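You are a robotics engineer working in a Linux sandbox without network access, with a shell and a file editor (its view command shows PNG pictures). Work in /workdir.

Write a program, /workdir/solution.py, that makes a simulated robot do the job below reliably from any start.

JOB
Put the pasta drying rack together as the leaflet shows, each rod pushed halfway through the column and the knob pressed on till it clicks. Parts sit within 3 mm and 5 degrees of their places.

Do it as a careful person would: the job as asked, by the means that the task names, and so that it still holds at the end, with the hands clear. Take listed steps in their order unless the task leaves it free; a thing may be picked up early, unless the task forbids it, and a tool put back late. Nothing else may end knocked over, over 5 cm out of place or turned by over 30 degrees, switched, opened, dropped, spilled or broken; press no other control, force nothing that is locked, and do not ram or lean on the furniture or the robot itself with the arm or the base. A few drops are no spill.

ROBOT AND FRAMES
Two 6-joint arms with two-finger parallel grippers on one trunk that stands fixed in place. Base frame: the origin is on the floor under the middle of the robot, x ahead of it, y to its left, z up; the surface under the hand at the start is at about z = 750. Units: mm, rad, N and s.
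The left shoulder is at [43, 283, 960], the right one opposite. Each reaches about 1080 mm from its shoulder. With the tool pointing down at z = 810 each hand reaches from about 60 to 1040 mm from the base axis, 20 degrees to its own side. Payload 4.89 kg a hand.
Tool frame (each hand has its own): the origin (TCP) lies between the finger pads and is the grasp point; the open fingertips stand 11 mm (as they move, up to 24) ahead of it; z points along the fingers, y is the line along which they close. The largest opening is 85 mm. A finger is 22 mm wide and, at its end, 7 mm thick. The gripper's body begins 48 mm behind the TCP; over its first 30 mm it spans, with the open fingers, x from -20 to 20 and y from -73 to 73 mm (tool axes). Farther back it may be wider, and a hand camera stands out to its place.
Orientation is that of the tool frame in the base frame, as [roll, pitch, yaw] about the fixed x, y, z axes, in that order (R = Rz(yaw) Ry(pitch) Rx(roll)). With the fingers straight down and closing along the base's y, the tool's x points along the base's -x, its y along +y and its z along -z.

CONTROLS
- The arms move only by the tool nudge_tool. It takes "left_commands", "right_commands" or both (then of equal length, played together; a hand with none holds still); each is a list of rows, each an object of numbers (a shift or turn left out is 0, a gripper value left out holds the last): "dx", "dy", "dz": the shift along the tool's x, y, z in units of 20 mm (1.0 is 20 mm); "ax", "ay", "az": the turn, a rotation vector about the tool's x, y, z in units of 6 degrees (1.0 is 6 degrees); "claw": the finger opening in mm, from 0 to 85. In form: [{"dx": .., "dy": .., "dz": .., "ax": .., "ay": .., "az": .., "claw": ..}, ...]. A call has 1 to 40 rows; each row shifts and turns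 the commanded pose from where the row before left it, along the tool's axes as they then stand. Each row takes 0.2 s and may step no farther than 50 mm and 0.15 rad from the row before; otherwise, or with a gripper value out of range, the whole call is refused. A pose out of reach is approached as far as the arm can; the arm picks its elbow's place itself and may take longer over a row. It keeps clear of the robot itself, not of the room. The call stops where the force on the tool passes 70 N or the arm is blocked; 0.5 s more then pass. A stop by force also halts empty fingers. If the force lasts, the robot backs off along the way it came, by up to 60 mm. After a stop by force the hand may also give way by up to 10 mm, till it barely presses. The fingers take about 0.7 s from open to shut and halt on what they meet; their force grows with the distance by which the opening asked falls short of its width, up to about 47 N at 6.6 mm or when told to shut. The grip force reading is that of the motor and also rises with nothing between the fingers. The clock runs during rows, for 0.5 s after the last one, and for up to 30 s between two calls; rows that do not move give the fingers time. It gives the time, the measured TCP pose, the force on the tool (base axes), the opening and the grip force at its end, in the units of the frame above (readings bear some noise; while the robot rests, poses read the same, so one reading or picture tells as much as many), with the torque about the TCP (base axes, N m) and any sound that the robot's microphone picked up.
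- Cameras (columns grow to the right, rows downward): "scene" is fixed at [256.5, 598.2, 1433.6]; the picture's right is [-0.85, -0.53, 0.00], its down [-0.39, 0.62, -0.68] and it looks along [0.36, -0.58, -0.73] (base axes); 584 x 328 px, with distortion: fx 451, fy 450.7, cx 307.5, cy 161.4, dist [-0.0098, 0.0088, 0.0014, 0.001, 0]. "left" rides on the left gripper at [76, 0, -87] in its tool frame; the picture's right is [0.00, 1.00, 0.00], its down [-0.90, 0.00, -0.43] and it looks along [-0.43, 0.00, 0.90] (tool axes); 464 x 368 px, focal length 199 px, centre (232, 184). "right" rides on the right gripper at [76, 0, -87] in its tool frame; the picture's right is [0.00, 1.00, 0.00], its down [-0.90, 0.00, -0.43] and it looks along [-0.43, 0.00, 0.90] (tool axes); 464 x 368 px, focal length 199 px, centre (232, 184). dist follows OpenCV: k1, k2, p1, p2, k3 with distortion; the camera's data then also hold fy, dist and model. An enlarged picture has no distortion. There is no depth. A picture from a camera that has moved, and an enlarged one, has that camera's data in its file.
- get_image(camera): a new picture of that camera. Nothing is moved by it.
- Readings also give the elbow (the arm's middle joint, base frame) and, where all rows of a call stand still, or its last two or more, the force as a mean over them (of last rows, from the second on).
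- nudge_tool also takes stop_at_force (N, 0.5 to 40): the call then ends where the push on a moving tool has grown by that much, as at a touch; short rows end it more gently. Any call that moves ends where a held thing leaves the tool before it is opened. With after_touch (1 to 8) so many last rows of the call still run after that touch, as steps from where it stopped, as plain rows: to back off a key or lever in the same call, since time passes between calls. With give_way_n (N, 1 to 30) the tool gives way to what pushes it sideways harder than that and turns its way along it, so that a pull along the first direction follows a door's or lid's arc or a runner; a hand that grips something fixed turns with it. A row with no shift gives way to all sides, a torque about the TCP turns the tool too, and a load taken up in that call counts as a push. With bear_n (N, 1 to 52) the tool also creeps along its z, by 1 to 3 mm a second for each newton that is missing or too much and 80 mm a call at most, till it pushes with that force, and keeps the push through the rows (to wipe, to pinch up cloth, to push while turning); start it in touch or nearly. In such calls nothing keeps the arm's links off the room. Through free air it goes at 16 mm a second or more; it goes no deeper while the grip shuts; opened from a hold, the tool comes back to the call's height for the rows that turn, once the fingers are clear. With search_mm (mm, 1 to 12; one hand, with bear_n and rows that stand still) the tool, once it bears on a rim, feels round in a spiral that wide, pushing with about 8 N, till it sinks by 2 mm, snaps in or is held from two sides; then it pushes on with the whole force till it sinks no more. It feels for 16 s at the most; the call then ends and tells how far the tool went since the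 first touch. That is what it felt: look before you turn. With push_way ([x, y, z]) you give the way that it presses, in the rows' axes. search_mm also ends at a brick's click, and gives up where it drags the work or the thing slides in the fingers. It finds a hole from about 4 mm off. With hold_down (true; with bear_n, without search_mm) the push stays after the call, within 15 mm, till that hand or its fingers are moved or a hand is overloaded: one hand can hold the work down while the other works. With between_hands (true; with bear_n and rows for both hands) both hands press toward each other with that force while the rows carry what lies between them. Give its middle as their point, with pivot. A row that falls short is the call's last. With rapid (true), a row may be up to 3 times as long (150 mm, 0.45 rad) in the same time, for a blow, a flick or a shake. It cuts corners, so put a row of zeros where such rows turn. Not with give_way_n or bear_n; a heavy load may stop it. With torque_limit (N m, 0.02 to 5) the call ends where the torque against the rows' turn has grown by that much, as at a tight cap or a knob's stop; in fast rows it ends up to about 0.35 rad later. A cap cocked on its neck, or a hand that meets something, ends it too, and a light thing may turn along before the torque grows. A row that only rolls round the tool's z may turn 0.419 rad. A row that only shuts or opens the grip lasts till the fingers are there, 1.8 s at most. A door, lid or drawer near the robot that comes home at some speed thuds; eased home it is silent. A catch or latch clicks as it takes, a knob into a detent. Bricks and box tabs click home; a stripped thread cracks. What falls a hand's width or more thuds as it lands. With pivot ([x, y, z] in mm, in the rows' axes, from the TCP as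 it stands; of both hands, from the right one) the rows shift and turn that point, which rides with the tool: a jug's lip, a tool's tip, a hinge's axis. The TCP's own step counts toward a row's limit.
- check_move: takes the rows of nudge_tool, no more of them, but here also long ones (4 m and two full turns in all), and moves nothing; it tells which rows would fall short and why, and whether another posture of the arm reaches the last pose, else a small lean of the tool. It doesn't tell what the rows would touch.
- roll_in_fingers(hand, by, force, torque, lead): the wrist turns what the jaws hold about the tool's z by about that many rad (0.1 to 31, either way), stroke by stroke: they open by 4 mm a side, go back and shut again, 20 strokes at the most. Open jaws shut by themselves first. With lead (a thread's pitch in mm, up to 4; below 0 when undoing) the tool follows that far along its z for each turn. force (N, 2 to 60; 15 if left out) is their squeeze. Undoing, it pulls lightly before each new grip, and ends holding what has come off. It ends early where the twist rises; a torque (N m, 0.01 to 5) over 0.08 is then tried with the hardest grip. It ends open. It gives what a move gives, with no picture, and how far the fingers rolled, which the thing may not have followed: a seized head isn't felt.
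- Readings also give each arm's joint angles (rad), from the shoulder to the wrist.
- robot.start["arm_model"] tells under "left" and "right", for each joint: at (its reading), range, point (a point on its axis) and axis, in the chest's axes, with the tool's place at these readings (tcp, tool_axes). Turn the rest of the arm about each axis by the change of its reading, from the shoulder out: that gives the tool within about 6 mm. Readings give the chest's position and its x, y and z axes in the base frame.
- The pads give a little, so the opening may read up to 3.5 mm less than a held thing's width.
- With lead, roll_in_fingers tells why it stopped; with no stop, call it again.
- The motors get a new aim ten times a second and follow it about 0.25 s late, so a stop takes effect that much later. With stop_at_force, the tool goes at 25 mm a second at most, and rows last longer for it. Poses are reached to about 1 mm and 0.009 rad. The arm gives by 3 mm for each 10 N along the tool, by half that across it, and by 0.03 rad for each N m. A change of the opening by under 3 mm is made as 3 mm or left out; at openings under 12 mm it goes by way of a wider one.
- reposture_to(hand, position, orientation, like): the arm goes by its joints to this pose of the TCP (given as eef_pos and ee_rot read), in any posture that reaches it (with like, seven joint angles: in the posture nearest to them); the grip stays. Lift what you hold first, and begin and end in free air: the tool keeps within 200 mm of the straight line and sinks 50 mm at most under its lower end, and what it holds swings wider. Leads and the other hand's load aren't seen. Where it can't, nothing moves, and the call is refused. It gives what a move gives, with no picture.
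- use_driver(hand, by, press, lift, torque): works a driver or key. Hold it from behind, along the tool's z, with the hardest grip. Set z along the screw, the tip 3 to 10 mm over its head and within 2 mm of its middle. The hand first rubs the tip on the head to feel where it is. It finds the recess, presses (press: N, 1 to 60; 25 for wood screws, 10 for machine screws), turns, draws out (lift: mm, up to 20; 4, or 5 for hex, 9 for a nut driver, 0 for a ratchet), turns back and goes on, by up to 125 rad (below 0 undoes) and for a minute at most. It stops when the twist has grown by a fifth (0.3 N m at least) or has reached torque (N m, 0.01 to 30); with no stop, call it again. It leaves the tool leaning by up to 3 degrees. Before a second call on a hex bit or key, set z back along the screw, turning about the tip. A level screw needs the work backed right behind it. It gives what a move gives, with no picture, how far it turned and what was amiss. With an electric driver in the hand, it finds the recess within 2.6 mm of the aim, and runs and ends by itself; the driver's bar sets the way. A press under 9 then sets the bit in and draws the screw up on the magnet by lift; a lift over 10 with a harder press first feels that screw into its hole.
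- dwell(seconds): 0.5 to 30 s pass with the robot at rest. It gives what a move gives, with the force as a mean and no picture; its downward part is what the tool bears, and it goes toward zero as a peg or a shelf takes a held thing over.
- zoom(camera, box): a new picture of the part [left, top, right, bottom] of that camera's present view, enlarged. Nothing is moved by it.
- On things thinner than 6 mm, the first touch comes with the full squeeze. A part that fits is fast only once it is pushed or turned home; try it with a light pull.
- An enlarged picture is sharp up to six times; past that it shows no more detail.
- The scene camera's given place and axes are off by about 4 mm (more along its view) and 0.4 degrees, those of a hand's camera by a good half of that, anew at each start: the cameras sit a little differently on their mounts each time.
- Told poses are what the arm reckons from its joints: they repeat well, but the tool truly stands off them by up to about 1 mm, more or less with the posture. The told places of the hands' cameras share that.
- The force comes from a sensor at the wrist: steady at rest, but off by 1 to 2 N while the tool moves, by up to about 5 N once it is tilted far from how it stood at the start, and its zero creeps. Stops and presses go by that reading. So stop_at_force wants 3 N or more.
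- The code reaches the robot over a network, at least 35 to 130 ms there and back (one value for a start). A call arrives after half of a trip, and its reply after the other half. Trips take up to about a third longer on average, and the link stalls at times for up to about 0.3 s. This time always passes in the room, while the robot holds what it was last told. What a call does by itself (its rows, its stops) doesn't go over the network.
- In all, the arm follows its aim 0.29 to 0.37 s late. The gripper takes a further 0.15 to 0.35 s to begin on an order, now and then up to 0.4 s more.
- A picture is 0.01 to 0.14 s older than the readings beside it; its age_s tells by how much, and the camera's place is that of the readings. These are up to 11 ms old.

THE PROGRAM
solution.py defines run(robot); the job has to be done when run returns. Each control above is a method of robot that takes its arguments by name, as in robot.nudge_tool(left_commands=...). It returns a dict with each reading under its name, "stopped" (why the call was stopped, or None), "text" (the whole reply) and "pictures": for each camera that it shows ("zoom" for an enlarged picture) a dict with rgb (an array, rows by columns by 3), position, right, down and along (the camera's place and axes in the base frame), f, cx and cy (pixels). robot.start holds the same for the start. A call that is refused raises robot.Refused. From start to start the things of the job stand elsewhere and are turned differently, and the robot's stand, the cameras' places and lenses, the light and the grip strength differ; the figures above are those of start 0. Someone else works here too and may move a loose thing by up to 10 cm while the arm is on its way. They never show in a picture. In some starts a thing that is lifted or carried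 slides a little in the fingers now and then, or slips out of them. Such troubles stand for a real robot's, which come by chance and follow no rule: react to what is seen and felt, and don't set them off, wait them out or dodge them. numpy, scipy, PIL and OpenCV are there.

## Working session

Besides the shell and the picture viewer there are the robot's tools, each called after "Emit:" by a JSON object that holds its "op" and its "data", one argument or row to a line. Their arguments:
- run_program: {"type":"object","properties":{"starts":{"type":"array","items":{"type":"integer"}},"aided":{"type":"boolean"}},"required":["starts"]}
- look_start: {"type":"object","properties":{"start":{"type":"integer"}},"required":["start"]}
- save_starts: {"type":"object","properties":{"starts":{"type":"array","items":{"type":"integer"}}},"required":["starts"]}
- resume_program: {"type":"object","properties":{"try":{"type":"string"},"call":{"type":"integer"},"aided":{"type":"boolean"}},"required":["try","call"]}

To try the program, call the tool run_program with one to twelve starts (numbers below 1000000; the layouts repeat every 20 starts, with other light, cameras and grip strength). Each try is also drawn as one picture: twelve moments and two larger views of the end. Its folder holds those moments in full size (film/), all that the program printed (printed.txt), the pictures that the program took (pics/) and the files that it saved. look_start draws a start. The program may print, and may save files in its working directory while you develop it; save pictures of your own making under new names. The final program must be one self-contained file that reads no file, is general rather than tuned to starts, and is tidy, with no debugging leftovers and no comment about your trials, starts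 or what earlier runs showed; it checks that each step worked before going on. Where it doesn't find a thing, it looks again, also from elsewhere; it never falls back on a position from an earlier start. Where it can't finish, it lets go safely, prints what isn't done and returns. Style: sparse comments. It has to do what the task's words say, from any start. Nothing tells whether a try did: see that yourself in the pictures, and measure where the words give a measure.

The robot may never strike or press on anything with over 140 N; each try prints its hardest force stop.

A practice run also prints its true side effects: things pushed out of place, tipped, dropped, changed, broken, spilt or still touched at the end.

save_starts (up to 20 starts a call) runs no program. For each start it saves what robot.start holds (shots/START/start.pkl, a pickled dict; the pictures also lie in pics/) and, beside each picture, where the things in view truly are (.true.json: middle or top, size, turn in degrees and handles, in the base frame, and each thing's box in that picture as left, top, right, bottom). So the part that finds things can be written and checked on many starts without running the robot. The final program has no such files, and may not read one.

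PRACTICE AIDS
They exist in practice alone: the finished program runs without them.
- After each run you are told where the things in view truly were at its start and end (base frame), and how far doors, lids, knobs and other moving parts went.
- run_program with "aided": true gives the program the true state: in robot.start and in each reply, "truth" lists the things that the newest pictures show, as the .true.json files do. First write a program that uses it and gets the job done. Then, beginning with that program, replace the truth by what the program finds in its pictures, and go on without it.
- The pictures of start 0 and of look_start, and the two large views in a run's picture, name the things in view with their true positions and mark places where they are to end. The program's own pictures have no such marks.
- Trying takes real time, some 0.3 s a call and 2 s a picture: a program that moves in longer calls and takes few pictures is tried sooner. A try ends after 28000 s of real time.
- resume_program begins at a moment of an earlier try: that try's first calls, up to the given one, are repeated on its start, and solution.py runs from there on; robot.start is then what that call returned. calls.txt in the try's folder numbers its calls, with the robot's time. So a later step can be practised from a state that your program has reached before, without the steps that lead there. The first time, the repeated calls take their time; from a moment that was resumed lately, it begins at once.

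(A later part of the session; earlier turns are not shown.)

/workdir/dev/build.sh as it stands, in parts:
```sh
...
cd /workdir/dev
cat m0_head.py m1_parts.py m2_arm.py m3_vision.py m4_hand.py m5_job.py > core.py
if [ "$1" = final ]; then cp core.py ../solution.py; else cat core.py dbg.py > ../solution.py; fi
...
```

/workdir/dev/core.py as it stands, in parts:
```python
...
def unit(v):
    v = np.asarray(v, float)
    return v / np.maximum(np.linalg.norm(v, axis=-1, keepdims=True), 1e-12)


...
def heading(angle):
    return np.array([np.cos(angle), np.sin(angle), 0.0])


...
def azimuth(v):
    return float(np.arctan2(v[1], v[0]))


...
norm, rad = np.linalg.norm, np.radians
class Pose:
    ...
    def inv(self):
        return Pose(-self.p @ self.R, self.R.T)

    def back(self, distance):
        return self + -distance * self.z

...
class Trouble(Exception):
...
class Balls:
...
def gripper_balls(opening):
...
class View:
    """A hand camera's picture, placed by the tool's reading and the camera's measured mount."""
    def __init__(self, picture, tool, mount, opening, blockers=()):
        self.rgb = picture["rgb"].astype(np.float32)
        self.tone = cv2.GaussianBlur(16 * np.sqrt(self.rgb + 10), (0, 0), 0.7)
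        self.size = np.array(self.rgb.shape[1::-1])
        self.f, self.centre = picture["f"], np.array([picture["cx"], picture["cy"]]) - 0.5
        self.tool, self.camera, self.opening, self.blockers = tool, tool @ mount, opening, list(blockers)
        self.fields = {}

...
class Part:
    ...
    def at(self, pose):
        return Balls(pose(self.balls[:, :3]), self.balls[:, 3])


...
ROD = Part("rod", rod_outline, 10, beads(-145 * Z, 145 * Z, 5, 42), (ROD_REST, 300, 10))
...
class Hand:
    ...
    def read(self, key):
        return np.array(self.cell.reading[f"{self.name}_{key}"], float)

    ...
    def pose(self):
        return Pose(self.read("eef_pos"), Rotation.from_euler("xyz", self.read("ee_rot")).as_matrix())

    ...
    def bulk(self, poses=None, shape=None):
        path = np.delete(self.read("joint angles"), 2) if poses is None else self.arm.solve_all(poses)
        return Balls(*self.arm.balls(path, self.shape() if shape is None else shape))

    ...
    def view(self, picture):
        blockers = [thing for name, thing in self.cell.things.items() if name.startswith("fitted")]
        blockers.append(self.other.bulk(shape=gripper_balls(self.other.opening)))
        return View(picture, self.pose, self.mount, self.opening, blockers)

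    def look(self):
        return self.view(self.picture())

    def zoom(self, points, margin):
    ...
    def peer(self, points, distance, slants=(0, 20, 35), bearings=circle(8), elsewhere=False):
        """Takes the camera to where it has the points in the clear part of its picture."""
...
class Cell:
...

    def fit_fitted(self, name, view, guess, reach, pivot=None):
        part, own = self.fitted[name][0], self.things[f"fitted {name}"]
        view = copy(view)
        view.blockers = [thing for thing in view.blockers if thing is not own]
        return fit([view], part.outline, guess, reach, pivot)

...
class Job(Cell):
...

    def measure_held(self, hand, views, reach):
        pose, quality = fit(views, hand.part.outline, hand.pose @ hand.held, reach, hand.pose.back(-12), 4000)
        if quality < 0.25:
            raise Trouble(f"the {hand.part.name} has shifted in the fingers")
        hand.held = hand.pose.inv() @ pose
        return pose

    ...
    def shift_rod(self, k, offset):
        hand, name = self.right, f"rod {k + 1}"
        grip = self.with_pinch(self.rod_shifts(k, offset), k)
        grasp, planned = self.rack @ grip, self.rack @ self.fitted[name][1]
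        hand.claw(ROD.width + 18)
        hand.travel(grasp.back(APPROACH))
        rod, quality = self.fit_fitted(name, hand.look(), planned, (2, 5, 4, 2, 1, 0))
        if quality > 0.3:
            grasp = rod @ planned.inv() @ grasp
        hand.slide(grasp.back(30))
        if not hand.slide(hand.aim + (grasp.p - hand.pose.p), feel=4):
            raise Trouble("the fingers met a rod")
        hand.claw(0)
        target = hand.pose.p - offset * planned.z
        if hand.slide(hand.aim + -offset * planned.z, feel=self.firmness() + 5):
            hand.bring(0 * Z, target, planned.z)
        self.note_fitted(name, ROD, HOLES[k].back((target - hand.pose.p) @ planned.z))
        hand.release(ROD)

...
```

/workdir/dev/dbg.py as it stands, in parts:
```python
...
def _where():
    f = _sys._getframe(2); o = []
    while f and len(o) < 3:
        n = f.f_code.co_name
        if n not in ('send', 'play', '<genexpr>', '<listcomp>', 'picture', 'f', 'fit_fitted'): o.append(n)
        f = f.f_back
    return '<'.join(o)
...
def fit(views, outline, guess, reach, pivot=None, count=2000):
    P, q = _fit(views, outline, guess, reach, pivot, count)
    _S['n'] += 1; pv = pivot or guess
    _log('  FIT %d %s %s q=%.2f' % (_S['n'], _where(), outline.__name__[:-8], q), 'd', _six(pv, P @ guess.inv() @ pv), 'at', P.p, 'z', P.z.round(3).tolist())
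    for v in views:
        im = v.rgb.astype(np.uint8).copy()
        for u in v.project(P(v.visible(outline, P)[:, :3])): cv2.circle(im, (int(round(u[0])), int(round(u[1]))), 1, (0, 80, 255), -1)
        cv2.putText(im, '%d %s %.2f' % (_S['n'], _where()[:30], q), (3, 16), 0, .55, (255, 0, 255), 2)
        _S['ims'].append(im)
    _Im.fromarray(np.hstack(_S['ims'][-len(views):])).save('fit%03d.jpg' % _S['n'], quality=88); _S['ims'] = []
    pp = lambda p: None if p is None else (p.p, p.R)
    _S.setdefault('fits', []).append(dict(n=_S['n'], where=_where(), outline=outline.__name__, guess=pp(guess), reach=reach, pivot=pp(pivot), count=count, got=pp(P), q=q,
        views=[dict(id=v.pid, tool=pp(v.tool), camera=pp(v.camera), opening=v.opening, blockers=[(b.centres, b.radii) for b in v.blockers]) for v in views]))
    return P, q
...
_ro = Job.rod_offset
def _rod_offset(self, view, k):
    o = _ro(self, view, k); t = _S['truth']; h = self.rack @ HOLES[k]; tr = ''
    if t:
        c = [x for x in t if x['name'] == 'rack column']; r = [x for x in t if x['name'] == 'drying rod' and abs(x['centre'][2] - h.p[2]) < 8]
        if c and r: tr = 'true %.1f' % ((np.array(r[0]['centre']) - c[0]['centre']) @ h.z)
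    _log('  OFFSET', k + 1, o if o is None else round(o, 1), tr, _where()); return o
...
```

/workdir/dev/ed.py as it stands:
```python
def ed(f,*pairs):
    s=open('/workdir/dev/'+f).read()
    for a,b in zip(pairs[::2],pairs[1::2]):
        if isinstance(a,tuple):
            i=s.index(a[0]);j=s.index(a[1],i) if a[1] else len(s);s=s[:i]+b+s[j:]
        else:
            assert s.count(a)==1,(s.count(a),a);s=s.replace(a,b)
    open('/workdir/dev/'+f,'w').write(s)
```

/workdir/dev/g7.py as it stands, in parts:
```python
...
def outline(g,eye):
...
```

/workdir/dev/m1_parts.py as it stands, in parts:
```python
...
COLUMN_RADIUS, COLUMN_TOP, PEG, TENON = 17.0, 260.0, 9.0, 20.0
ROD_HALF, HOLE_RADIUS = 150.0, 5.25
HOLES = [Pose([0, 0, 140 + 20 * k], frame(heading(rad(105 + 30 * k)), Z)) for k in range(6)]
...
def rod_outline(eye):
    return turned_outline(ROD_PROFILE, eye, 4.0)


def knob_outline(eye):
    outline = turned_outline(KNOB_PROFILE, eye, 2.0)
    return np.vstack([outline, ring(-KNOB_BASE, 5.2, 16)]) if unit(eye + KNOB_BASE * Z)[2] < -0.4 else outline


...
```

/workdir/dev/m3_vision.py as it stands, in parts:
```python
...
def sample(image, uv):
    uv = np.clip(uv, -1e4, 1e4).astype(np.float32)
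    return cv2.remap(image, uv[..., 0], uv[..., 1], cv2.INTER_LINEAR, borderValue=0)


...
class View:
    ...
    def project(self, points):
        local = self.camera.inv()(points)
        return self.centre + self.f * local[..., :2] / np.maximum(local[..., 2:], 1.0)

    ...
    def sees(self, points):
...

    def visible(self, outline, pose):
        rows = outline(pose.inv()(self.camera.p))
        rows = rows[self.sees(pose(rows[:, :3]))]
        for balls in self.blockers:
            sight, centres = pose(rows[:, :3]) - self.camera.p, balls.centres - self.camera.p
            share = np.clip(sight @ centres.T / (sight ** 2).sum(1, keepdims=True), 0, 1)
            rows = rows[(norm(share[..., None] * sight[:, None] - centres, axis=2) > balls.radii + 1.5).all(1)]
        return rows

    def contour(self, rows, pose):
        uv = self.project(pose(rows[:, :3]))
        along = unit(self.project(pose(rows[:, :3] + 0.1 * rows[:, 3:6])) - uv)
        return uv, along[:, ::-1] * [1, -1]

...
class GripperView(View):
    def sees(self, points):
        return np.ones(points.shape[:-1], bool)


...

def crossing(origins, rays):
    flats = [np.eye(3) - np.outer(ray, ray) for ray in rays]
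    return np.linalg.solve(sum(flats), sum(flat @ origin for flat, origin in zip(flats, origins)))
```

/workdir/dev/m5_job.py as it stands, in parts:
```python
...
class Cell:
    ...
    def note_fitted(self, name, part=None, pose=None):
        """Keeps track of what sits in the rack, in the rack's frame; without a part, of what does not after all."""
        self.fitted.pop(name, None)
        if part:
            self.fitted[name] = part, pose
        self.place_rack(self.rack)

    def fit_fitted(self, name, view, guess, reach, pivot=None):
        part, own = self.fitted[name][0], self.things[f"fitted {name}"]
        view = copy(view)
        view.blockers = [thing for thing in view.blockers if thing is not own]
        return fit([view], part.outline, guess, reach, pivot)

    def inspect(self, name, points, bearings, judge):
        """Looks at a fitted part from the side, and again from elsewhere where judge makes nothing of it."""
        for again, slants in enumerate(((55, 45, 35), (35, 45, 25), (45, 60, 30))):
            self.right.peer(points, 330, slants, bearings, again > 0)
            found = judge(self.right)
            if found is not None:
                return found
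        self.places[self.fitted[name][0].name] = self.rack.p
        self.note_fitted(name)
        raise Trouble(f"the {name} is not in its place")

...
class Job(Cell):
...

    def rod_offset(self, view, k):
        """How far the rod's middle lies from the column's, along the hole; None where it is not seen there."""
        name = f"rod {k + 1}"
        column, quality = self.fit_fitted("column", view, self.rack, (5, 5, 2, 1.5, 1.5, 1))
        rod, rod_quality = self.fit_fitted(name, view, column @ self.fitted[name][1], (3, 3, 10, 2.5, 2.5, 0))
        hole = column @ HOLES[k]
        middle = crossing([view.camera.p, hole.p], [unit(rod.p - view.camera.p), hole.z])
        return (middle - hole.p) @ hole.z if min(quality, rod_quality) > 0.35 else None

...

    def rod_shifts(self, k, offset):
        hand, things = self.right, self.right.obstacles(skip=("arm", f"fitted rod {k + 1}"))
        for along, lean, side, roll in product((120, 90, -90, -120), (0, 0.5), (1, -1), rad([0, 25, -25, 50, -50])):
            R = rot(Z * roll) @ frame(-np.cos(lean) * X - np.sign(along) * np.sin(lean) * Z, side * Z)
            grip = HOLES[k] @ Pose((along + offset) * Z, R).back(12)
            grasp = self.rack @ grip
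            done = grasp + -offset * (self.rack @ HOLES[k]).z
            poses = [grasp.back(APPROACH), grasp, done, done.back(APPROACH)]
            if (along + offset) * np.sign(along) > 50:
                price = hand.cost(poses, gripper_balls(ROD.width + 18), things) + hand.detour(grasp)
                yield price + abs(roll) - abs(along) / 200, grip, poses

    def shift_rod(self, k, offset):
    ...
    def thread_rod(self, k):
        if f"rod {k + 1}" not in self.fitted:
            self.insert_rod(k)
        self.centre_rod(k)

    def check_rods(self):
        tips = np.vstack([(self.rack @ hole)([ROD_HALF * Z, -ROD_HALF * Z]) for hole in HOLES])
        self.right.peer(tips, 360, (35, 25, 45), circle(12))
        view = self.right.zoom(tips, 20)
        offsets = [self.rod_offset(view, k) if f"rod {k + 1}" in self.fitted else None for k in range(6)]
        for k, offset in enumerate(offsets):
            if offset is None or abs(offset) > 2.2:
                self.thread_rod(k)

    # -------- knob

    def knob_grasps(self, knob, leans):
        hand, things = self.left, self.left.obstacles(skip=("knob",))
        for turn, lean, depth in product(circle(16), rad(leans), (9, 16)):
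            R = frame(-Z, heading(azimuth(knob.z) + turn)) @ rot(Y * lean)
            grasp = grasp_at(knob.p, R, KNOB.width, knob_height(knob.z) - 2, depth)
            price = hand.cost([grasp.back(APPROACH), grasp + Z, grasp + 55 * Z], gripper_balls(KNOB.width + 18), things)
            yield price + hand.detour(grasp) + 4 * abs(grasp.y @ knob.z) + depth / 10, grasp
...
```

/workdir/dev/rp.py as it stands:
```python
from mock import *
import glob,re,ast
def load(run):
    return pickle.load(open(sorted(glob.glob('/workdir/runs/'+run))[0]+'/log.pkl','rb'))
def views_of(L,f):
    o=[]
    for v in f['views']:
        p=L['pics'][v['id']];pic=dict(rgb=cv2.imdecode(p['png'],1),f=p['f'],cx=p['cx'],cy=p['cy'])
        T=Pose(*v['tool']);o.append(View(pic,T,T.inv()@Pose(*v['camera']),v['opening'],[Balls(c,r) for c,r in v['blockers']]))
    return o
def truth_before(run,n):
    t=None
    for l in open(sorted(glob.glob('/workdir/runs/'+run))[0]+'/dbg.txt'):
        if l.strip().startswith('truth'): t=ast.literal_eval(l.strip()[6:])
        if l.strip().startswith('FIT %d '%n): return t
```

View /workdir/pics/m.png

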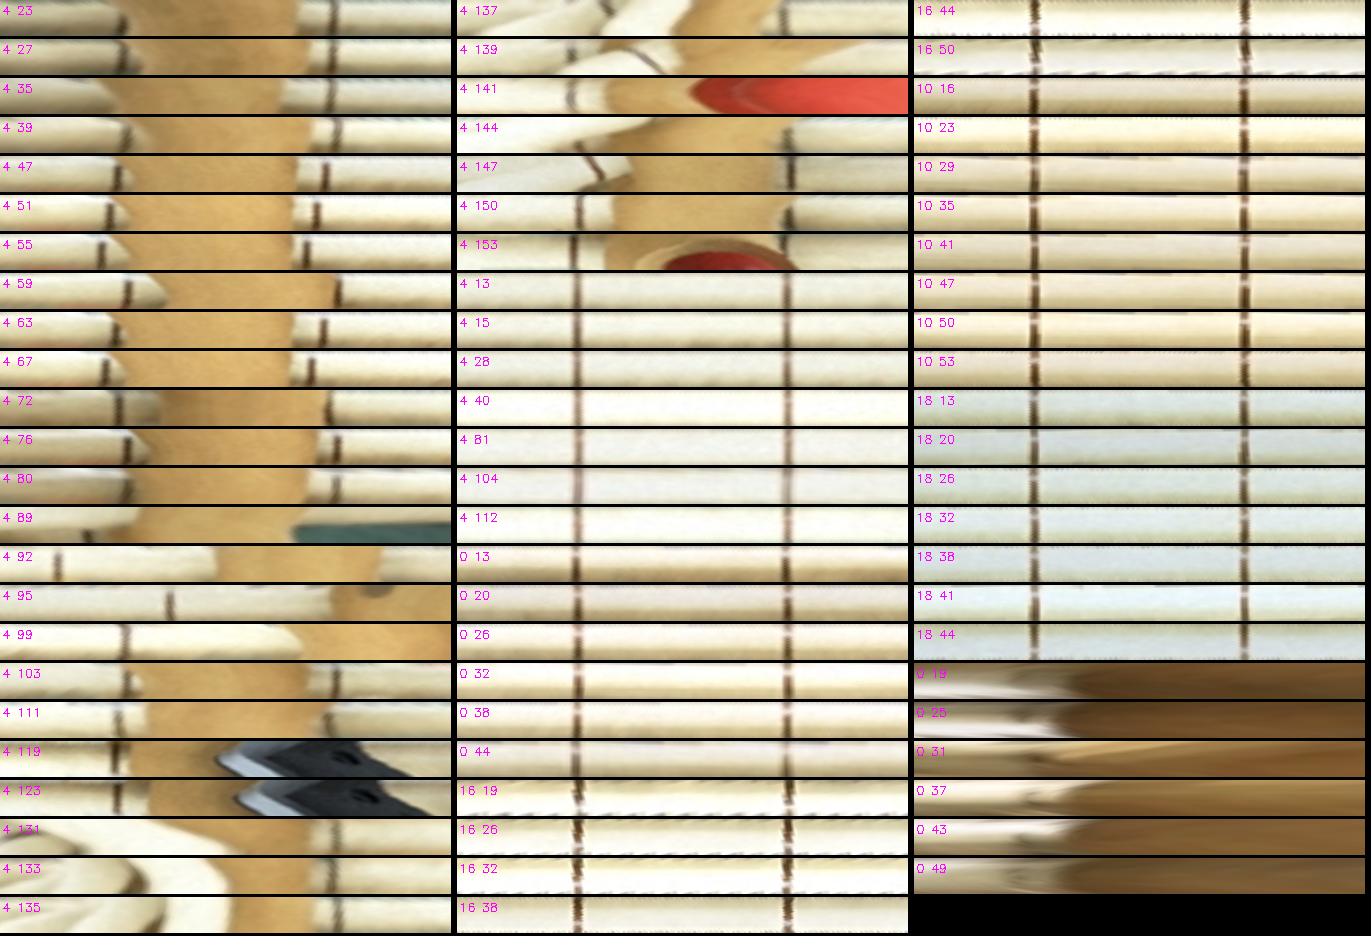

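```bash
cd /workdir/dev && python3 - <<'E'
from ed import ed
ed('m1_parts.py','ROD_HALF, HOLE_RADIUS = 150.0, 5.25','ROD_HALF, ROD_RADIUS, ROD_RINGS, HOLE_RADIUS = 150.0, 5.0, 21.0, 5.25',
'def knob_outline','''def spokes_outline(eye):
    parts = [(hole, rod_outline(hole.inv()(eye))) for hole in HOLES]
    return np.vstack([np.c_[hole(rows[:, :3]), rows[:, 3:6] @ hole.R.T, rows[:, 6]][np.abs(rows[:, 2]) > 50]
                      for hole, rows in parts])


def knob_outline''')
ed('m3_vision.py',('    def visible(self','    def contour'),'''    def clear(self, points):
        seen, sight = self.sees(points), points - self.camera.p
        for balls in self.blockers:
            centres = balls.centres - self.camera.p
            share = np.clip(sight @ centres.T / (sight ** 2).sum(1, keepdims=True), 0, 1)
            seen &= (norm(share[..., None] * sight[:, None] - centres, axis=2) > balls.radii + 1.5).all(1)
        return seen

    def without(self, blocker):
        view = copy(self)
        view.blockers = [balls for balls in self.blockers if balls is not blocker]
        return view

    def visible(self, outline, pose):
        rows = outline(pose.inv()(self.camera.p))
        return rows[self.clear(pose(rows[:, :3]))]

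''','def crossing(','''def find_rings(view, rod):
    """The point midway between the two dark rings of a rod that lies along that line, or None."""
    step = 0.25
    along, gap = np.arange(-ROD_HALF, ROD_HALF, step), round(ROD_RINGS / step)
    arc = ROD_RADIUS * np.array([heading(azimuth(rod.inv()(view.camera.p)) + a) for a in np.linspace(-0.8, 0.8, 13)])
    skin = rod(arc[:, None] + np.outer(along, Z))
    shade = sample(view.tone, view.project(skin)).mean((0, 2))
    dark = np.minimum(np.roll(shade, 6), np.roll(shade, -6)) - shade
    vote = np.where(view.clear(skin[6]), np.sqrt(np.maximum(dark, 3)) - 3, 0)
    score = ndimage.gaussian_filter1d(np.roll(vote, gap) + np.roll(vote, -gap), 1) - np.abs(along) / 150
    return rod(along[score.argmax()] * Z) if score.max() > 0.3 else None


def crossing(''')
ed('m5_job.py',('        part, own = self.fitted','    def inspect'),'''        return fit([view.without(self.things[f"fitted {name}"])], self.fitted[name][0].outline, guess, reach, pivot)

''',
('    def rod_offset(','    def rod_shifts'),'''    def rod_offset(self, k, hand):
        """How far the rod's middle lies from the column's, along the hole; None where it is not seen there."""
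        name = f"rod {k + 1}"
        place = self.fitted[name][1]
        for margin in (70, 150):
            view = hand.zoom(self.rack([HOLES[k].p, place.p]), margin)
            column, quality = self.fit_fitted("column", view, self.rack, (5, 5, 3, 1, 1, 1), self.rack @ Pose(HOLES[k].p))
            hole = column @ HOLES[k]
            rod, _ = self.fit_fitted(name, view, column @ place, (2, 1, 0, 2.5, 2.5, 0), hole)
            middle = find_rings(view.without(self.things[f"fitted {name}"]), rod)
            if quality > 0.3 and middle is not None:
                return (crossing([view.camera.p, hole.p], [unit(middle - view.camera.p), hole.z]) - hole.p) @ hole.z
        return None

    def centre_rod(self, k):
        name, hole = f"rod {k + 1}", self.rack @ HOLES[k]
        rings, across = hole([-ROD_RINGS * Z, ROD_RINGS * Z]), azimuth(hole.z) + rad([70, 90, 110, 250, 270, 290])
        for tolerance in (1.5, 1.5, 1.8, 2.0, 2.3):
            offset = self.inspect(name, rings, across, partial(self.rod_offset, k))
            self.note_fitted(name, ROD, HOLES[k].back(-offset))
            if abs(offset) < tolerance:
                return
            self.shift_rod(k, offset)
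        raise Trouble(f"{name} does not stay halfway")

''',
('        tips = np.vstack','    # -------- knob'),'''        middle = self.rack(HOLES[3].p)
        self.right.peer(middle, 360, (0, 15, 30))
        view = self.right.zoom(middle, ROD_HALF + 35)
        view.blockers = []
        rack, _ = fit([view], spokes_outline, self.rack, (6, 6, 6, 1.5, 1.5, 3), Pose(middle))
        for k, hole in enumerate(HOLES):
            rod, quality = fit([view], rod_outline, rack @ hole, (0.5, 1, 2.5, 1.5, 0.5, 0))
            if quality < 0.3 or abs((rod.p - rack(hole.p)) @ rod.z) > 2.2:
                self.thread_rod(k)

''')
s=open('dbg.py').read().replace("def _rod_offset(self, view, k):\n    o = _ro(self, view, k)","def _rod_offset(self, k, hand):\n    o = _ro(self, k, hand)").replace("'fit_fitted')","'fit_fitted', '_rod_offset')")
open('dbg.py','w').write(s)
E
./build.sh; cat > o5.py <<'E'
from rp import *
run='014_start4';L=load(run);F=L['fits']
tr=[l.split() for l in open('../runs/'+run+'/dbg.txt') if 'OFFSET' in l]
fs=[f for f in F if f['where'].startswith('rod_offset') and f['outline']=='rod_outline']
for f,t in zip(fs,tr):
    k=int(t[1])-1;c=F[f['n']-2];col=Pose(*c['got']);hole=col@HOLES[k];v=views_of(L,f)[0]
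    rod,q=fit([v],rod_outline,Pose(*f['guess']),(2,1,0,2.5,2.5,0),hole);m=find_rings(v,rod)
    print(f['n'],t[1:5],None if m is None else round((crossing([v.camera.p,hole.p],[unit(m-v.camera.p),hole.z])-hole.p)@hole.z,1),round(q,2))
v=views_of(L,F[129])[0];v.blockers=[];g=Pose(*F[129]['guess'])
rack,q=fit([v],spokes_outline,g,(6,6,6,1.5,1.5,3),Pose(g(200*Z)));print(rack.p,q)
for hole in HOLES:
    rod,q=fit([v],rod_outline,rack@hole,(.5,1,2.5,1.5,.5,0));print(round(q,2),round((rod.p-rack(hole.p))@rod.z,1))
E
python3 o5.py
```

```text
1675 ../solution.py
23 ['1', '2.5', 'true', '3.0'] 3.3 0.68
27 ['1', '-0.0', 'true', '0.2'] 0.3 0.64
35 ['2', '5.0', 'true', '5.4'] 5.1 0.73
39 ['2', '-0.9', 'true', '0.0'] 0.5 0.71
47 ['3', '1.6', 'true', '0.6'] 0.8 0.55
51 ['3', '2.3', 'true', '0.0'] -0.3 0.52
55 ['3', '2.4', 'true', '-2.8'] -2.6 0.5
59 ['3', '-5.4', 'true', '-4.2'] -3.9 0.79
63 ['3', '2.6', 'true', '0.8'] 1.5 0.5
67 ['3', '2.9', 'true', '-0.6'] -0.9 0.48
72 ['3', '-3.2', 'true', '-3.5'] -3.2 0.66
76 ['3', '-2.0', 'true', '-0.6'] -1.3 0.64
80 ['3', '-0.3', 'true', '0.8'] 1.0 0.82
89 ['4', 'None', 'true', '-68.9'] -69.2 0.33
92 ['4', 'None', 'true', '-68.9'] -26.9 0.09
95 ['4', '-37.2', 'true', '-68.9'] -69.0 0.67
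99 ['4', '-31.8', 'true', '-30.2'] -30.6 0.55
103 ['4', '-0.3', 'true', '0.0'] 0.5 0.55
111 ['5', '-0.3', 'true', '-1.3'] -0.8 0.5
119 ['6', '3.1', 'true', '1.4'] 2.0 0.76
123 ['6', '-0.8', 'true', '-2.2'] -1.4 0.55
131 ['1', '2.0', 'true', '1.2'] 3.3 0.57
133 ['2', '1.2', 'true', '0.0'] 1.8 0.59
135 ['3', '-0.4', 'true', '0.6'] 1.1 0.7
137 ['4', '0.1', 'true', '0.0'] -0.7 0.82
139 ['5', '-2.7', 'true', '-1.3'] None 0.55
141 ['6', '-5.4', 'true', '-2.2'] -7.0 0.52
144 ['5', 'None', 'true', '-1.3'] -2.1 0.52
147 ['5', '-1.4', 'true', '-1.3'] -0.9 0.96
150 ['6', 'None', 'true', '-2.2'] -2.2 0.45
153 ['6', '-1.3', 'true', '-2.2'] -2.0 0.55
[565.85 118.45 772.24] 0.6628787878787878
0.66 0.1
0.69 -0.0
0.7 0.1
0.78 0.3
0.81 -0.9
0.7 -1.6
```

```bash
cd /workdir/dev && python3 - <<'E'
from ed import ed
import re
ed('m1_parts.py','def spokes_outline','''def rod_sides(eye):
    outline = rod_outline(eye)
    return outline[np.abs(outline[:, 2]) < ROD_HALF - 10]


def spokes_outline''')
ed('m3_vision.py','list(blockers)','dict(blockers)','for balls in self.blockers:','for balls in self.blockers.values():',
('    def without(','    def visible'),'''    def without(self, name):
        view = copy(self)
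        view.blockers = {key: balls for key, balls in self.blockers.items() if key != name}
        return view

''')
ed('m4_hand.py',('        blockers = [thing','        return View('),'''        blockers = {name: part.at(self.cell.rack @ pose) for name, (part, pose) in self.cell.fitted.items()}
        blockers["arm"] = self.other.bulk(shape=gripper_balls(self.other.opening))
''')
ed('m5_job.py',('    def fit_fitted','    def inspect'),'',
'''rod, _ = self.fit_fitted(name, view, column @ place,''','rod, rod_quality = fit([view.without(name)], rod_sides, column @ place,',
'view.without(self.things[f"fitted {name}"]), rod)','view.without(name), rod)',
'if quality > 0.3 and middle','if min(quality, rod_quality) > 0.35 and middle',
'self.fit_fitted(name, hand.look(), planned, (2, 5, 4, 2, 1, 0))','fit([hand.look().without(name)], rod_sides, planned, (2, 5, 0, 2, 1, 0))',
'view.blockers = []','view.blockers.clear()')
s=open('m5_job.py').read()
s=re.sub(r'self\.fit_fitted\("(column|knob)", (view|close|holder\.look\(\)|hand\.zoom\(seat\.p, \d+\)), ',r'fit([\2.without("\1")], \1_outline, ',s)
s=re.sub(r'\.blockers\.append\((.*)\)\n',r'.blockers["held"] = \1\n',s)
open('m5_job.py','w').write(s)
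ed('dbg.py','for b in v.blockers]','for b in v.blockers.values()]')
ed('rp.py',"[Balls(c,r) for c,r in v['blockers']]","{i:Balls(*b) for i,b in enumerate(v['blockers'])}")
E
grep -n "fit_fitted\|blockers\|without" m5_job.py | cut -c1-170; ./build.sh
cat > lint.py <<'E'
import ast,builtins,symtable,sys
src=open('/workdir/dev/core.py').read();top=symtable.symtable(src,'c','exec');G={s.get_name() for s in top.get_symbols() if s.is_assigned() or s.is_imported() or s.is_namespace()}|set(dir(builtins))
def walk(t):
    for s in t.get_symbols():
        if s.is_global() and s.is_referenced() and s.get_name() not in G: print('undefined',t.get_name(),s.get_name())
        if t.get_type()=='function' and s.is_local() and not s.is_referenced() and not s.is_parameter() and s.get_name() not in('_',) and not any(s.get_name() in c.get_identifiers() for c in t.get_children()): print('unused',t.get_name(),s.get_name())
    for c in t.get_children(): walk(c)
walk(top)
import re
T=ast.parse(src)
names={n.name for n in ast.walk(T) if isinstance(n,(ast.FunctionDef,ast.ClassDef))}|(G-set(dir(builtins)))
for n in sorted(names):
    if not n.startswith('__') and len(re.findall(r'\b'+n+r'\b',src))<2 and n!='run': print('unused def',n)
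sets={n.attr for n in ast.walk(T) if isinstance(n,ast.Attribute) and isinstance(n.ctx,ast.Store)}|names
for n in ast.walk(T):
    if isinstance(n,ast.Attribute) and isinstance(n.value,ast.Name) and n.value.id in('self','hand','holder','helper','job') and n.attr not in sets: print('attr?',n.lineno,n.attr)
print('longest line',max(map(len,src.split('\n'))))
E
python3 lint.py
cat > sm.py <<'E'
"""summary of runs: sm.py 015"""
import sys,glob,re,collections
Q=collections.defaultdict(list)
for d in sorted(glob.glob('/workdir/runs/'+sys.argv[1]+'*'),key=lambda d:int(d.split('start')[1])):
    try: L=open(d+'/dbg.txt').read().split('\n')
    except OSError: continue
    off=' '.join('%s:%s'%tuple(l.split()[1:3]) for l in L if 'OFFSET' in l)
    print(d[14:],off,'| coltries',sum('slide<insert_column' in l and 'STOP' in l for l in L),'|',open(d+'/printed.txt').read().strip()[:200])
    call=0
    for l in L:
        if l[:1].isdigit(): call=l.split()[0]
        m=re.match(r'  (FIT \d+|SUP) (\S+) (\S*) q=(\S+)',l)
        if m: Q[m[1][:3]+' '+'<'.join(m[2].split('<')[:2 if m[2].startswith(('measure_held','seated')) else 1])+' '+m[3]].append((float(m[4]),d.split('start')[1]+':'+m[1][4:]))
        if 'TROUBLE' in l: print('    ',call,l.strip()[:130])
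        if 'HEARD' in l and 'snap' not in l: print('    ',l[:60],l[l.index('HEARD'):])
if len(sys.argv)>2:
    for k,v in Q.items(): v.sort();print('%-46s n=%d med %.2f low'%(k,len(v),v[len(v)//2][0]),' '.join('%.2f(%s)'%x for x in v[:3]))
E
```

```text
110:        """Keeps track of what sits in the rack, in the rack's frame; without a part, of what does not after all."""
293:            view.blockers["held"] = COLUMN.at(column)
316:            column, quality = fit([view.without("column")], column_outline, self.rack, (3, 3, 6, 2, 2, 2))
370:        column, quality = fit([holder.look().without("column")], column_outline, self.rack, (8, 8, 1, 0, 0, 1))
421:        close.blockers["held"] = ROD.at(rod)
423:        column, quality = fit([close.without("column")], column_outline, self.rack, (2, 5, 2, 1.5, 0, 0), pivot)
447:            column, quality = fit([view.without("column")], column_outline, self.rack, (5, 5, 3, 1, 1, 1), self.rack @ Pose(HOLES[k].p))
449:            rod, rod_quality = fit([view.without(name)], rod_sides, column @ place, (2, 1, 0, 2.5, 2.5, 0), hole)
450:            middle = find_rings(view.without(name), rod)
484:        rod, quality = fit([hand.look().without(name)], rod_sides, planned, (2, 5, 0, 2, 1, 0))
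506:        view.blockers.clear()
592:        close.blockers["held"] = KNOB.at(knob)
593:        column, quality = fit([close.without("column")], column_outline, self.rack, (6, 6, 1, 0, 0, 0))
616:        knob, quality = fit([hand.zoom(seat.p, 30).without("knob")], knob_outline, seat, (8, 8, 1, 0, 0, 0))
628:            knob, quality = fit([hand.zoom(seat.p, 40).without("knob")], knob_outline, seat, (8, 8, 3, 5, 5, 0))
1677 ../solution.py
unused misses pose
unused find_bars scan
unused find_bars low
unused find_bars high
unused peer sights
unused survey top
unused study_foot wood
unused study_knob sight
unused turning_grasp wanted
longest line 136
```

Emit:
{"op": "run_program", "data": {
  "starts": [41,42,43,45,47,50,58,59]
}}

```text
start 41: the program ran to its end; ended at 691 s after 319 calls; force stops 0; side effects: drier rod6 on the floor; picture: runs/015_start41/film.png
truly, at the start (base frame, mm): pasta rack foot middle [560.0, 94.0, 762.0], turned 91.0 degrees; rack column middle [629.0, 315.0, 783.0], turned -100.0 degrees; drying rod middle [563.0, -114.0, 775.0], turned 13.0 degrees; drying rod middle [572.0, -153.0, 775.0], turned 13.0 degrees; drying rod middle [581.0, -192.0, 775.0], turned 13.0 degrees; drying rod middle [590.0, -231.0, 775.0], turned 13.0 degrees; drying rod middle [599.0, -270.0, 775.0], turned 13.0 degrees; drying rod middle [608.0, -309.0, 775.0], turned 13.0 degrees; rack knob middle [505.0, 409.0, 774.0], turned -29.0 degrees; column board middle [632.0, 331.0, 762.0], turned -100.0 degrees; rod board middle [586.0, -212.0, 763.0], turned -77.0 degrees; pasta rack leaflet middle [930.0, -17.0, 883.0], turned -85.0 degrees
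truly, at the end (base frame, mm): pasta rack foot middle [560.0, 94.0, 762.0], turned 91.0 degrees; rack column middle [560.0, 94.0, 898.0], turned -90.0 degrees; drying rod middle [561.0, 94.0, 913.0], turned 16.0 degrees; drying rod middle [558.0, 93.0, 933.0], turned 45.0 degrees; drying rod middle [560.0, 93.0, 953.0], turned 76.0 degrees; drying rod middle [560.0, 92.0, 973.0], turned 105.0 degrees; drying rod middle [559.0, 95.0, 993.0], turned 137.0 degrees; drying rod middle [-303.0, 362.0, 5.0], turned 154.0 degrees; rack knob middle [505.0, 409.0, 774.0], turned -29.0 degrees; column board middle [632.0, 331.0, 762.0], turned -100.0 degrees; rod board middle [586.0, -212.0, 763.0], turned -77.0 degrees
Not done: rod 6, the knob, the last check of the rods (the rod is not in the fingers).

start 42: the program ran to its end; ended at 488 s after 225 calls; force stops 0; side effects: none; picture: runs/015_start42/film.png
truly, at the start (base frame, mm): pasta rack foot middle [698.0, -68.0, 762.0], turned 58.0 degrees; rack column middle [635.0, 164.0, 783.0], turned -102.0 degrees; drying rod middle [623.0, -314.0, 775.0], turned 2.0 degrees; drying rod middle [624.0, -354.0, 775.0], turned 2.0 degrees; drying rod middle [625.0, -394.0, 775.0], turned 2.0 degrees; drying rod middle [626.0, -434.0, 775.0], turned 2.0 degrees; drying rod middle [627.0, -474.0, 775.0], turned 2.0 degrees; drying rod middle [628.0, -514.0, 775.0], turned 2.0 degrees; rack knob middle [504.0, 252.0, 774.0], turned 62.0 degrees; column board middle [639.0, 181.0, 762.0], turned -102.0 degrees; rod board middle [626.0, -414.0, 763.0], turned -88.0 degrees
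truly, at the end (base frame, mm): pasta rack foot middle [698.0, -68.0, 762.0], turned 58.0 degrees; rack column middle [698.0, -68.0, 898.0], turned -122.0 degrees; drying rod middle [699.0, -68.0, 913.0], turned -16.0 degrees; drying rod middle [699.0, -67.0, 933.0], turned 13.0 degrees; drying rod middle [697.0, -68.0, 953.0], turned 43.0 degrees; drying rod middle [698.0, -68.0, 973.0], turned 73.0 degrees; drying rod middle [698.0, -68.0, 993.0], turned 103.0 degrees; drying rod middle [699.0, -68.0, 1013.0], turned 135.0 degrees; rack knob middle [698.0, -68.0, 1051.0], turned 74.0 degrees; rod board middle [626.0, -413.0, 763.0], turned -89.0 degrees; column board middle [639.0, 181.0, 762.0], turned -102.0 degrees

start 43: the program ran to its end; ended at 551 s after 257 calls; force stops 0; side effects: none; picture: runs/015_start43/film.png
truly, at the start (base frame, mm): pasta rack foot middle [469.0, 187.0, 762.0], turned 79.0 degrees; rack column middle [526.0, 380.0, 783.0], turned -96.0 degrees; drying rod middle [576.0, -94.0, 775.0], turned -13.0 degrees; drying rod middle [568.0, -133.0, 775.0], turned -13.0 degrees; drying rod middle [559.0, -172.0, 775.0], turned -13.0 degrees; drying rod middle [550.0, -211.0, 775.0], turned -13.0 degrees; drying rod middle [542.0, -250.0, 775.0], turned -13.0 degrees; drying rod middle [533.0, -289.0, 775.0], turned -13.0 degrees; rack knob middle [419.0, 450.0, 774.0], turned 35.0 degrees; column board middle [529.0, 397.0, 762.0], turned -96.0 degrees; rod board middle [555.0, -192.0, 763.0], turned -103.0 degrees; pasta rack leaflet middle [871.0, 101.0, 883.0], turned -91.0 degrees
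truly, at the end (base frame, mm): pasta rack foot middle [468.0, 187.0, 762.0], turned 79.0 degrees; rack column middle [468.0, 187.0, 898.0], turned -102.0 degrees; drying rod middle [469.0, 186.0, 913.0], turned 3.0 degrees; drying rod middle [469.0, 187.0, 933.0], turned 34.0 degrees; drying rod middle [468.0, 187.0, 953.0], turned 64.0 degrees; drying rod middle [468.0, 187.0, 973.0], turned 94.0 degrees; drying rod middle [467.0, 188.0, 993.0], turned 124.0 degrees; drying rod middle [469.0, 186.0, 1013.0], turned 153.0 degrees; rack knob middle [468.0, 187.0, 1051.0], turned 43.0 degrees; column board middle [529.0, 397.0, 762.0], turned -96.0 degrees; rod board middle [555.0, -192.0, 763.0], turned -103.0 degrees

start 45: the program ran to its end; ended at 629 s after 287 calls; force stops 1, the hardest at 86 N; side effects: none; picture: runs/015_start45/film.png
truly, at the start (base frame, mm): pasta rack foot middle [647.0, -9.0, 762.0], turned -26.0 degrees; rack column middle [728.0, 262.0, 783.0], turned -92.0 degrees; drying rod middle [715.0, -210.0, 775.0], turned 2.0 degrees; drying rod middle [716.0, -250.0, 775.0], turned 2.0 degrees; drying rod middle [718.0, -290.0, 775.0], turned 2.0 degrees; drying rod middle [720.0, -330.0, 775.0], turned 2.0 degrees; drying rod middle [722.0, -370.0, 775.0], turned 2.0 degrees; drying rod middle [723.0, -410.0, 775.0], turned 2.0 degrees; rack knob middle [645.0, 323.0, 774.0], turned -117.0 degrees; rod board middle [719.0, -310.0, 763.0], turned -88.0 degrees; column board middle [729.0, 279.0, 762.0], turned -92.0 degrees
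truly, at the end (base frame, mm): pasta rack foot middle [648.0, -4.0, 762.0], turned -26.0 degrees; rack column middle [647.0, -4.0, 898.0], turned 154.0 degrees; drying rod middle [648.0, -3.0, 913.0], turned 78.0 degrees; drying rod middle [624.0, 73.0, 931.0], turned 107.0 degrees; drying rod middle [647.0, -3.0, 953.0], turned 139.0 degrees; drying rod middle [648.0, -4.0, 973.0], turned -10.0 degrees; drying rod middle [686.0, -263.0, 779.0], turned -8.0 degrees; drying rod middle [717.0, -397.0, 775.0], turned 0.0 degrees; rack knob middle [645.0, 323.0, 774.0], turned -117.0 degrees; rod board middle [717.0, -298.0, 763.0], turned -91.0 degrees; column board middle [729.0, 279.0, 762.0], turned -92.0 degrees
Not done: rod 5, rod 6, the knob, the last check of the rods (the fingers met something beside the rod).

start 47: the program ran to its end; ended at 701 s after 314 calls; force stops 0; side effects: none; picture: runs/015_start47/film.png
truly, at the start (base frame, mm): pasta rack foot middle [630.0, 119.0, 762.0], turned -40.0 degrees; rack column middle [664.0, 397.0, 783.0], turned -92.0 degrees; drying rod middle [711.0, -89.0, 775.0], turned -7.0 degrees; drying rod middle [706.0, -128.0, 775.0], turned -7.0 degrees; drying rod middle [701.0, -168.0, 775.0], turned -7.0 degrees; drying rod middle [696.0, -208.0, 775.0], turned -7.0 degrees; drying rod middle [690.0, -247.0, 775.0], turned -7.0 degrees; drying rod middle [685.0, -287.0, 775.0], turned -7.0 degrees; rack knob middle [553.0, 280.0, 766.0], turned -175.0 degrees; column board middle [665.0, 414.0, 762.0], turned -92.0 degrees; rod board middle [698.0, -189.0, 763.0], turned -97.0 degrees
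truly, at the end (base frame, mm): pasta rack foot middle [630.0, 119.0, 762.0], turned -40.0 degrees; rack column middle [630.0, 119.0, 898.0], turned 138.0 degrees; drying rod middle [630.0, 119.0, 913.0], turned 63.0 degrees; drying rod middle [630.0, 119.0, 933.0], turned 95.0 degrees; drying rod middle [629.0, 120.0, 953.0], turned 123.0 degrees; drying rod middle [629.0, 119.0, 973.0], turned -28.0 degrees; drying rod middle [630.0, 120.0, 993.0], turned 3.0 degrees; drying rod middle [629.0, 119.0, 1013.0], turned 33.0 degrees; rack knob middle [630.0, 119.0, 1051.0], turned -35.0 degrees; column board middle [665.0, 415.0, 762.0], turned -92.0 degrees

start 50: the program ran to its end; ended at 705 s after 323 calls; force stops 0; side effects: none; picture: runs/015_start50/film.png
truly, at the start (base frame, mm): pasta rack foot middle [721.0, 63.0, 762.0], turned -107.0 degrees; rack column middle [652.0, 314.0, 783.0], turned -84.0 degrees; drying rod middle [608.0, -129.0, 775.0], turned 1.0 degrees; drying rod middle [608.0, -169.0, 775.0], turned 1.0 degrees; drying rod middle [608.0, -209.0, 775.0], turned 1.0 degrees; drying rod middle [609.0, -249.0, 775.0], turned 1.0 degrees; drying rod middle [609.0, -289.0, 775.0], turned 1.0 degrees; drying rod middle [610.0, -329.0, 775.0], turned 1.0 degrees; rack knob middle [608.0, 157.0, 766.0], turned 179.0 degrees; column board middle [651.0, 331.0, 762.0], turned -84.0 degrees; rod board middle [609.0, -230.0, 763.0], turned -89.0 degrees; pasta rack leaflet middle [977.0, 24.0, 883.0], turned -91.0 degrees
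truly, at the end (base frame, mm): pasta rack foot middle [721.0, 63.0, 762.0], turned -107.0 degrees; rack column middle [720.0, 63.0, 898.0], turned -107.0 degrees; drying rod middle [721.0, 63.0, 913.0], turned -1.0 degrees; drying rod middle [720.0, 63.0, 933.0], turned 29.0 degrees; drying rod middle [721.0, 63.0, 953.0], turned 58.0 degrees; drying rod middle [720.0, 63.0, 973.0], turned 88.0 degrees; drying rod middle [720.0, 64.0, 993.0], turned 118.0 degrees; drying rod middle [721.0, 63.0, 1013.0], turned -32.0 degrees; rack knob middle [720.0, 63.0, 1051.0], turned -138.0 degrees; column board middle [651.0, 332.0, 762.0], turned -84.0 degrees; rod board middle [609.0, -229.0, 763.0], turned -89.0 degrees

start 58: the program ran to its end; ended at 504 s after 205 calls; force stops 0; side effects: none; picture: runs/015_start58/film.png
truly, at the start (base frame, mm): pasta rack foot middle [770.0, 118.0, 762.0], turned -72.0 degrees; rack column middle [706.0, 334.0, 783.0], turned -84.0 degrees; drying rod middle [719.0, -52.0, 775.0], turned -1.0 degrees; drying rod middle [718.0, -92.0, 775.0], turned -1.0 degrees; drying rod middle [717.0, -132.0, 775.0], turned -1.0 degrees; drying rod middle [717.0, -172.0, 775.0], turned -1.0 degrees; drying rod middle [716.0, -212.0, 775.0], turned -1.0 degrees; drying rod middle [715.0, -252.0, 775.0], turned -1.0 degrees; rack knob middle [715.0, 426.0, 774.0], turned -92.0 degrees; column board middle [705.0, 351.0, 762.0], turned -84.0 degrees; rod board middle [717.0, -152.0, 763.0], turned -91.0 degrees
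truly, at the end (base frame, mm): pasta rack foot middle [797.0, 345.0, 842.0], turned 105.0 degrees; rack column middle [770.0, 476.0, 804.0], turned 105.0 degrees; drying rod middle [719.0, -52.0, 775.0], turned -1.0 degrees; drying rod middle [718.0, -92.0, 775.0], turned -1.0 degrees; drying rod middle [717.0, -132.0, 775.0], turned -1.0 degrees; drying rod middle [717.0, -172.0, 775.0], turned -1.0 degrees; drying rod middle [716.0, -212.0, 775.0], turned -1.0 degrees; drying rod middle [715.0, -252.0, 775.0], turned -1.0 degrees; rack knob middle [705.0, 515.0, 766.0], turned -143.0 degrees; column board middle [705.0, 353.0, 762.0], turned -84.0 degrees
Not done: the column, readying the knob, rod 1, rod 2, rod 3, rod 4, rod 5, rod 6, the knob, the last check of the rods (the column is nowhere to be seen).

start 59: the program ran to its end; ended at 827 s after 367 calls; force stops 0; side effects: none; picture: runs/015_start59/film.png
truly, at the start (base frame, mm): pasta rack foot middle [562.0, -71.0, 762.0], turned 28.0 degrees; rack column middle [537.0, 160.0, 783.0], turned -89.0 degrees; drying rod middle [524.0, -297.0, 775.0], turned 5.0 degrees; drying rod middle [527.0, -337.0, 775.0], turned 5.0 degrees; drying rod middle [530.0, -377.0, 775.0], turned 5.0 degrees; drying rod middle [533.0, -416.0, 775.0], turned 5.0 degrees; drying rod middle [537.0, -456.0, 775.0], turned 5.0 degrees; drying rod middle [540.0, -496.0, 775.0], turned 5.0 degrees; rack knob middle [463.0, 303.0, 766.0], turned 153.0 degrees; rod board middle [532.0, -397.0, 763.0], turned -85.0 degrees; column board middle [537.0, 177.0, 762.0], turned -89.0 degrees; pasta rack leaflet middle [855.0, -150.0, 883.0], turned -87.0 degrees
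truly, at the end (base frame, mm): pasta rack foot middle [562.0, -70.0, 762.0], turned 28.0 degrees; rack column middle [562.0, -70.0, 898.0], turned -153.0 degrees; drying rod middle [563.0, -70.0, 913.0], turned 132.0 degrees; drying rod middle [564.0, -71.0, 933.0], turned -18.0 degrees; drying rod middle [563.0, -70.0, 953.0], turned 13.0 degrees; drying rod middle [562.0, -71.0, 973.0], turned -137.0 degrees; drying rod middle [562.0, -70.0, 993.0], turned -108.0 degrees; drying rod middle [561.0, -70.0, 1013.0], turned 103.0 degrees; rack knob middle [719.0, -218.0, 766.0], turned 46.0 degrees; rod board middle [532.0, -396.0, 763.0], turned -85.0 degrees; column board middle [537.0, 177.0, 762.0], turned -89.0 degrees
Not done: the knob, the last check of the rods (there is no room to grasp the knob).
```

```bash
cd /workdir/dev && python3 sm.py 015 q; ls ../runs/015_start41 | grep -v fit
```

```text
015_start41 1:1.4 2:-1.3 3:-1.0 4:-1.4 5:-1.0 | coltries 1 | Not done: rod 6, the knob, the last check of the rods (the rod is not in the fingers).
     191 t=419 R travel<insert_rod<thread_rod n=35 [354.2, 122.6, HEARD thud, thud
     191 TROUBLE ('the rod is not in the fingers',) check_grip<travel<insert_rod
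     192 t=421 R claw<back_out<attempt n=3 [354.1, 122.9, 1106.9] HEARD thud
     219 TROUBLE ('the rod is not in the fingers',) check_grip<take<fetch_rod
     250 TROUBLE ('the rod does not lie still',) take<fetch_rod<insert_rod
     271 TROUBLE ('the rod is not in the fingers',) check_grip<take<fetch_rod
     291 TROUBLE ('the rod is not in the fingers',) check_grip<take<fetch_rod
     315 TROUBLE ('the rod is not in the fingers',) check_grip<take<fetch_rod
015_start42 1:0.7 2:0.3 3:-1.3 4:-0.8 5:-0.2 6:-1.4 | coltries 1 | 
015_start43 1:0.8 2:0.3 3:1.7 3:-0.0 4:-0.2 5:1.1 6:-0.7 | coltries 1 | 
015_start45 1:2.6 1:-0.0 2:1.0 3:1.8 3:-0.5 4:0.8 | coltries 1 | Not done: rod 5, rod 6, the knob, the last check of the rods (the fingers met something beside the rod).
     82 TROUBLE ('the right arm did not get through',) travel<peer<send_to_look
     93 TROUBLE ('the hole is not where it should be',) insert_rod<thread_rod<attempt
     98 TROUBLE ('the left arm did not get through',) travel<steady<with_pinch
     228 TROUBLE ('the rod does not slide through',) insert_rod<thread_rod<attempt
     242 TROUBLE ('the rod does not slide through',) insert_rod<thread_rod<attempt
     245 TROUBLE ('the rod is not in the fingers',) check_grip<travel<set_down
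     257 TROUBLE ('the fingers met something beside the rod',) take<fetch_rod<insert_rod
     272 TROUBLE ('the fingers met something beside the rod',) take<fetch_rod<insert_rod
     283 TROUBLE ('the fingers met something beside the rod',) take<fetch_rod<insert_rod
015_start47 1:0.4 2:0.8 3:-0.9 4:-0.0 5:0.3 6:-0.9 | coltries 7 | 
     90 TROUBLE ('the knob is not in the fingers',) check_grip<travel<set_down
015_start50 1:0.8 2:-0.6 3:-3.7 3:0.5 4:-1.6 4:-0.4 5:0.7 6:-0.6 | coltries 1 | 
     233 TROUBLE ('the rod does not slide through',) insert_rod<thread_rod<attempt
     247 TROUBLE ('the rod does not slide through',) insert_rod<thread_rod<attempt
015_start58  | coltries 1 | Not done: the column, readying the knob, rod 1, rod 2, rod 3, rod 4, rod 5, rod 6, the knob, the last check of the rods (the column is nowhere to be seen).
     36 TROUBLE ('the column is not in its place',) inspect<stand_column<attempt
     55 TROUBLE ('no free way for the left arm',) route<travel<peer
     59 TROUBLE ('the column is nowhere to be seen',) locate<insert_column<stand_column
     96 TROUBLE ('the foot is nowhere to be seen',) locate<find_rack<attempt
     119 TROUBLE ('the column is nowhere to be seen',) locate<insert_column<stand_column
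     155 TROUBLE ('the foot is nowhere to be seen',) locate<find_rack<attempt
     202 TROUBLE ('the column is nowhere to be seen',) locate<insert_column<stand_column
015_start59 1:1.0 2:1.4 3:0.9 4:0.3 5:-0.3 6:-1.7 6:0.5 | coltries 2 | Not done: the knob, the last check of the rods (there is no room to grasp the knob).
     70 TROUBLE ('the knob is not in the fingers',) check_grip<travel<set_down
     315 t=695 L travel<mount_knob<fit_knob n=31 [643.7, 150.6, 1 HEARD thud
     315 TROUBLE ('the knob is not in the fingers',) check_grip<travel<mount_knob
     336 TROUBLE ('there is no room to grasp the knob',) cheapest<knob_grasp<take
     345 TROUBLE ('there is no room to grasp the knob',) cheapest<knob_grasp<take
     348 TROUBLE ('there is no room to look from',) cheapest<peer<study_knob
     358 TROUBLE ('there is no room to grasp the knob',) cheapest<knob_grasp<take
     364 TROUBLE ('there is no room to grasp the knob',) cheapest<knob_grasp<take
FIT calibrate gripper                          n=16 med 0.91 low 0.89(58:2) 0.90(42:1) 0.90(42:2)
FIT study_foot foot                            n=40 med 0.81 low 0.22(58:38) 0.23(58:39) 0.27(58:41)
FIT study_column shaft                         n=44 med 0.43 low 0.02(58:85) 0.05(58:55) 0.07(58:93)
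FIT study_column column                        n=44 med 0.24 low 0.05(58:58) 0.05(58:86) 0.08(58:72)
FIT take column                                n=8 med 0.85 low 0.70(47:8) 0.78(58:8) 0.80(45:8)
SUP take column                                n=8 med 0.77 low 0.62(47:) 0.66(58:) 0.69(42:)
FIT measure_held<insert_column column          n=8 med 0.71 low 0.43(42:9) 0.66(58:9) 0.67(41:9)
FIT insert_column foot                         n=8 med 1.00 low 0.92(50:10) 0.96(45:10) 0.99(47:10)
FIT seated<inspect column                      n=10 med 0.86 low 0.69(42:11) 0.69(58:12) 0.77(43:11)
FIT study_knob knob                            n=24 med 0.97 low 0.66(47:15) 0.69(59:21) 0.70(59:18)
FIT study_rod rod                              n=65 med 0.99 low 0.00(41:81) 0.05(41:60) 0.24(41:64)
FIT take rod                                   n=58 med 0.98 low 0.35(41:79) 0.38(41:67) 0.39(41:56)
SUP take rod                                   n=58 med 0.95 low 0.25(41:) 0.30(41:) 0.30(41:)
FIT steady column                              n=21 med 0.76 low 0.57(59:71) 0.61(50:71) 0.64(50:60)
FIT measure_held<insert_rod rod                n=96 med 0.80 low 0.37(45:60) 0.39(45:58) 0.39(45:65)
FIT insert_rod column                          n=44 med 0.85 low 0.03(45:28) 0.54(50:63) 0.57(50:74)
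FIT rod_offset column                          n=45 med 0.82 low 0.53(42:47) 0.53(47:67) 0.53(59:62)
FIT rod_offset r                               n=45 med 0.91 low 0.73(50:76) 0.82(47:60) 0.83(43:62)
FIT take knob                                  n=13 med 0.95 low 0.65(59:19) 0.72(47:16) 0.76(59:22)
SUP take knob                                  n=13 med 0.94 low 0.66(59:) 0.84(47:) 0.88(47:)
FIT measure_held<mount_knob knob               n=4 med 0.90 low 0.73(47:71) 0.81(50:79) 0.90(43:65)
FIT mount_knob column                          n=4 med 0.64 low 0.57(43:66) 0.63(47:72) 0.64(50:80)
FIT seated<inspect knob                        n=4 med 0.96 low 0.81(42:60) 0.95(50:81) 0.96(43:67)
FIT check_rods spokes                          n=4 med 0.75 low 0.50(47:74) 0.68(42:61) 0.75(50:82)
FIT check_rods rod                             n=24 med 0.77 low 0.63(47:75) 0.67(50:84) 0.69(42:63)
FIT shift_rod r                                n=6 med 0.97 low 0.86(50:38) 0.92(43:38) 0.95(45:45)
FIT measure_held<ready_knob knob               n=8 med 0.84 low 0.70(59:20) 0.78(47:20) 0.80(59:17)
calls.txt
dbg.txt
film
film.png
log.pkl
pics
printed.txt
solution.py
```

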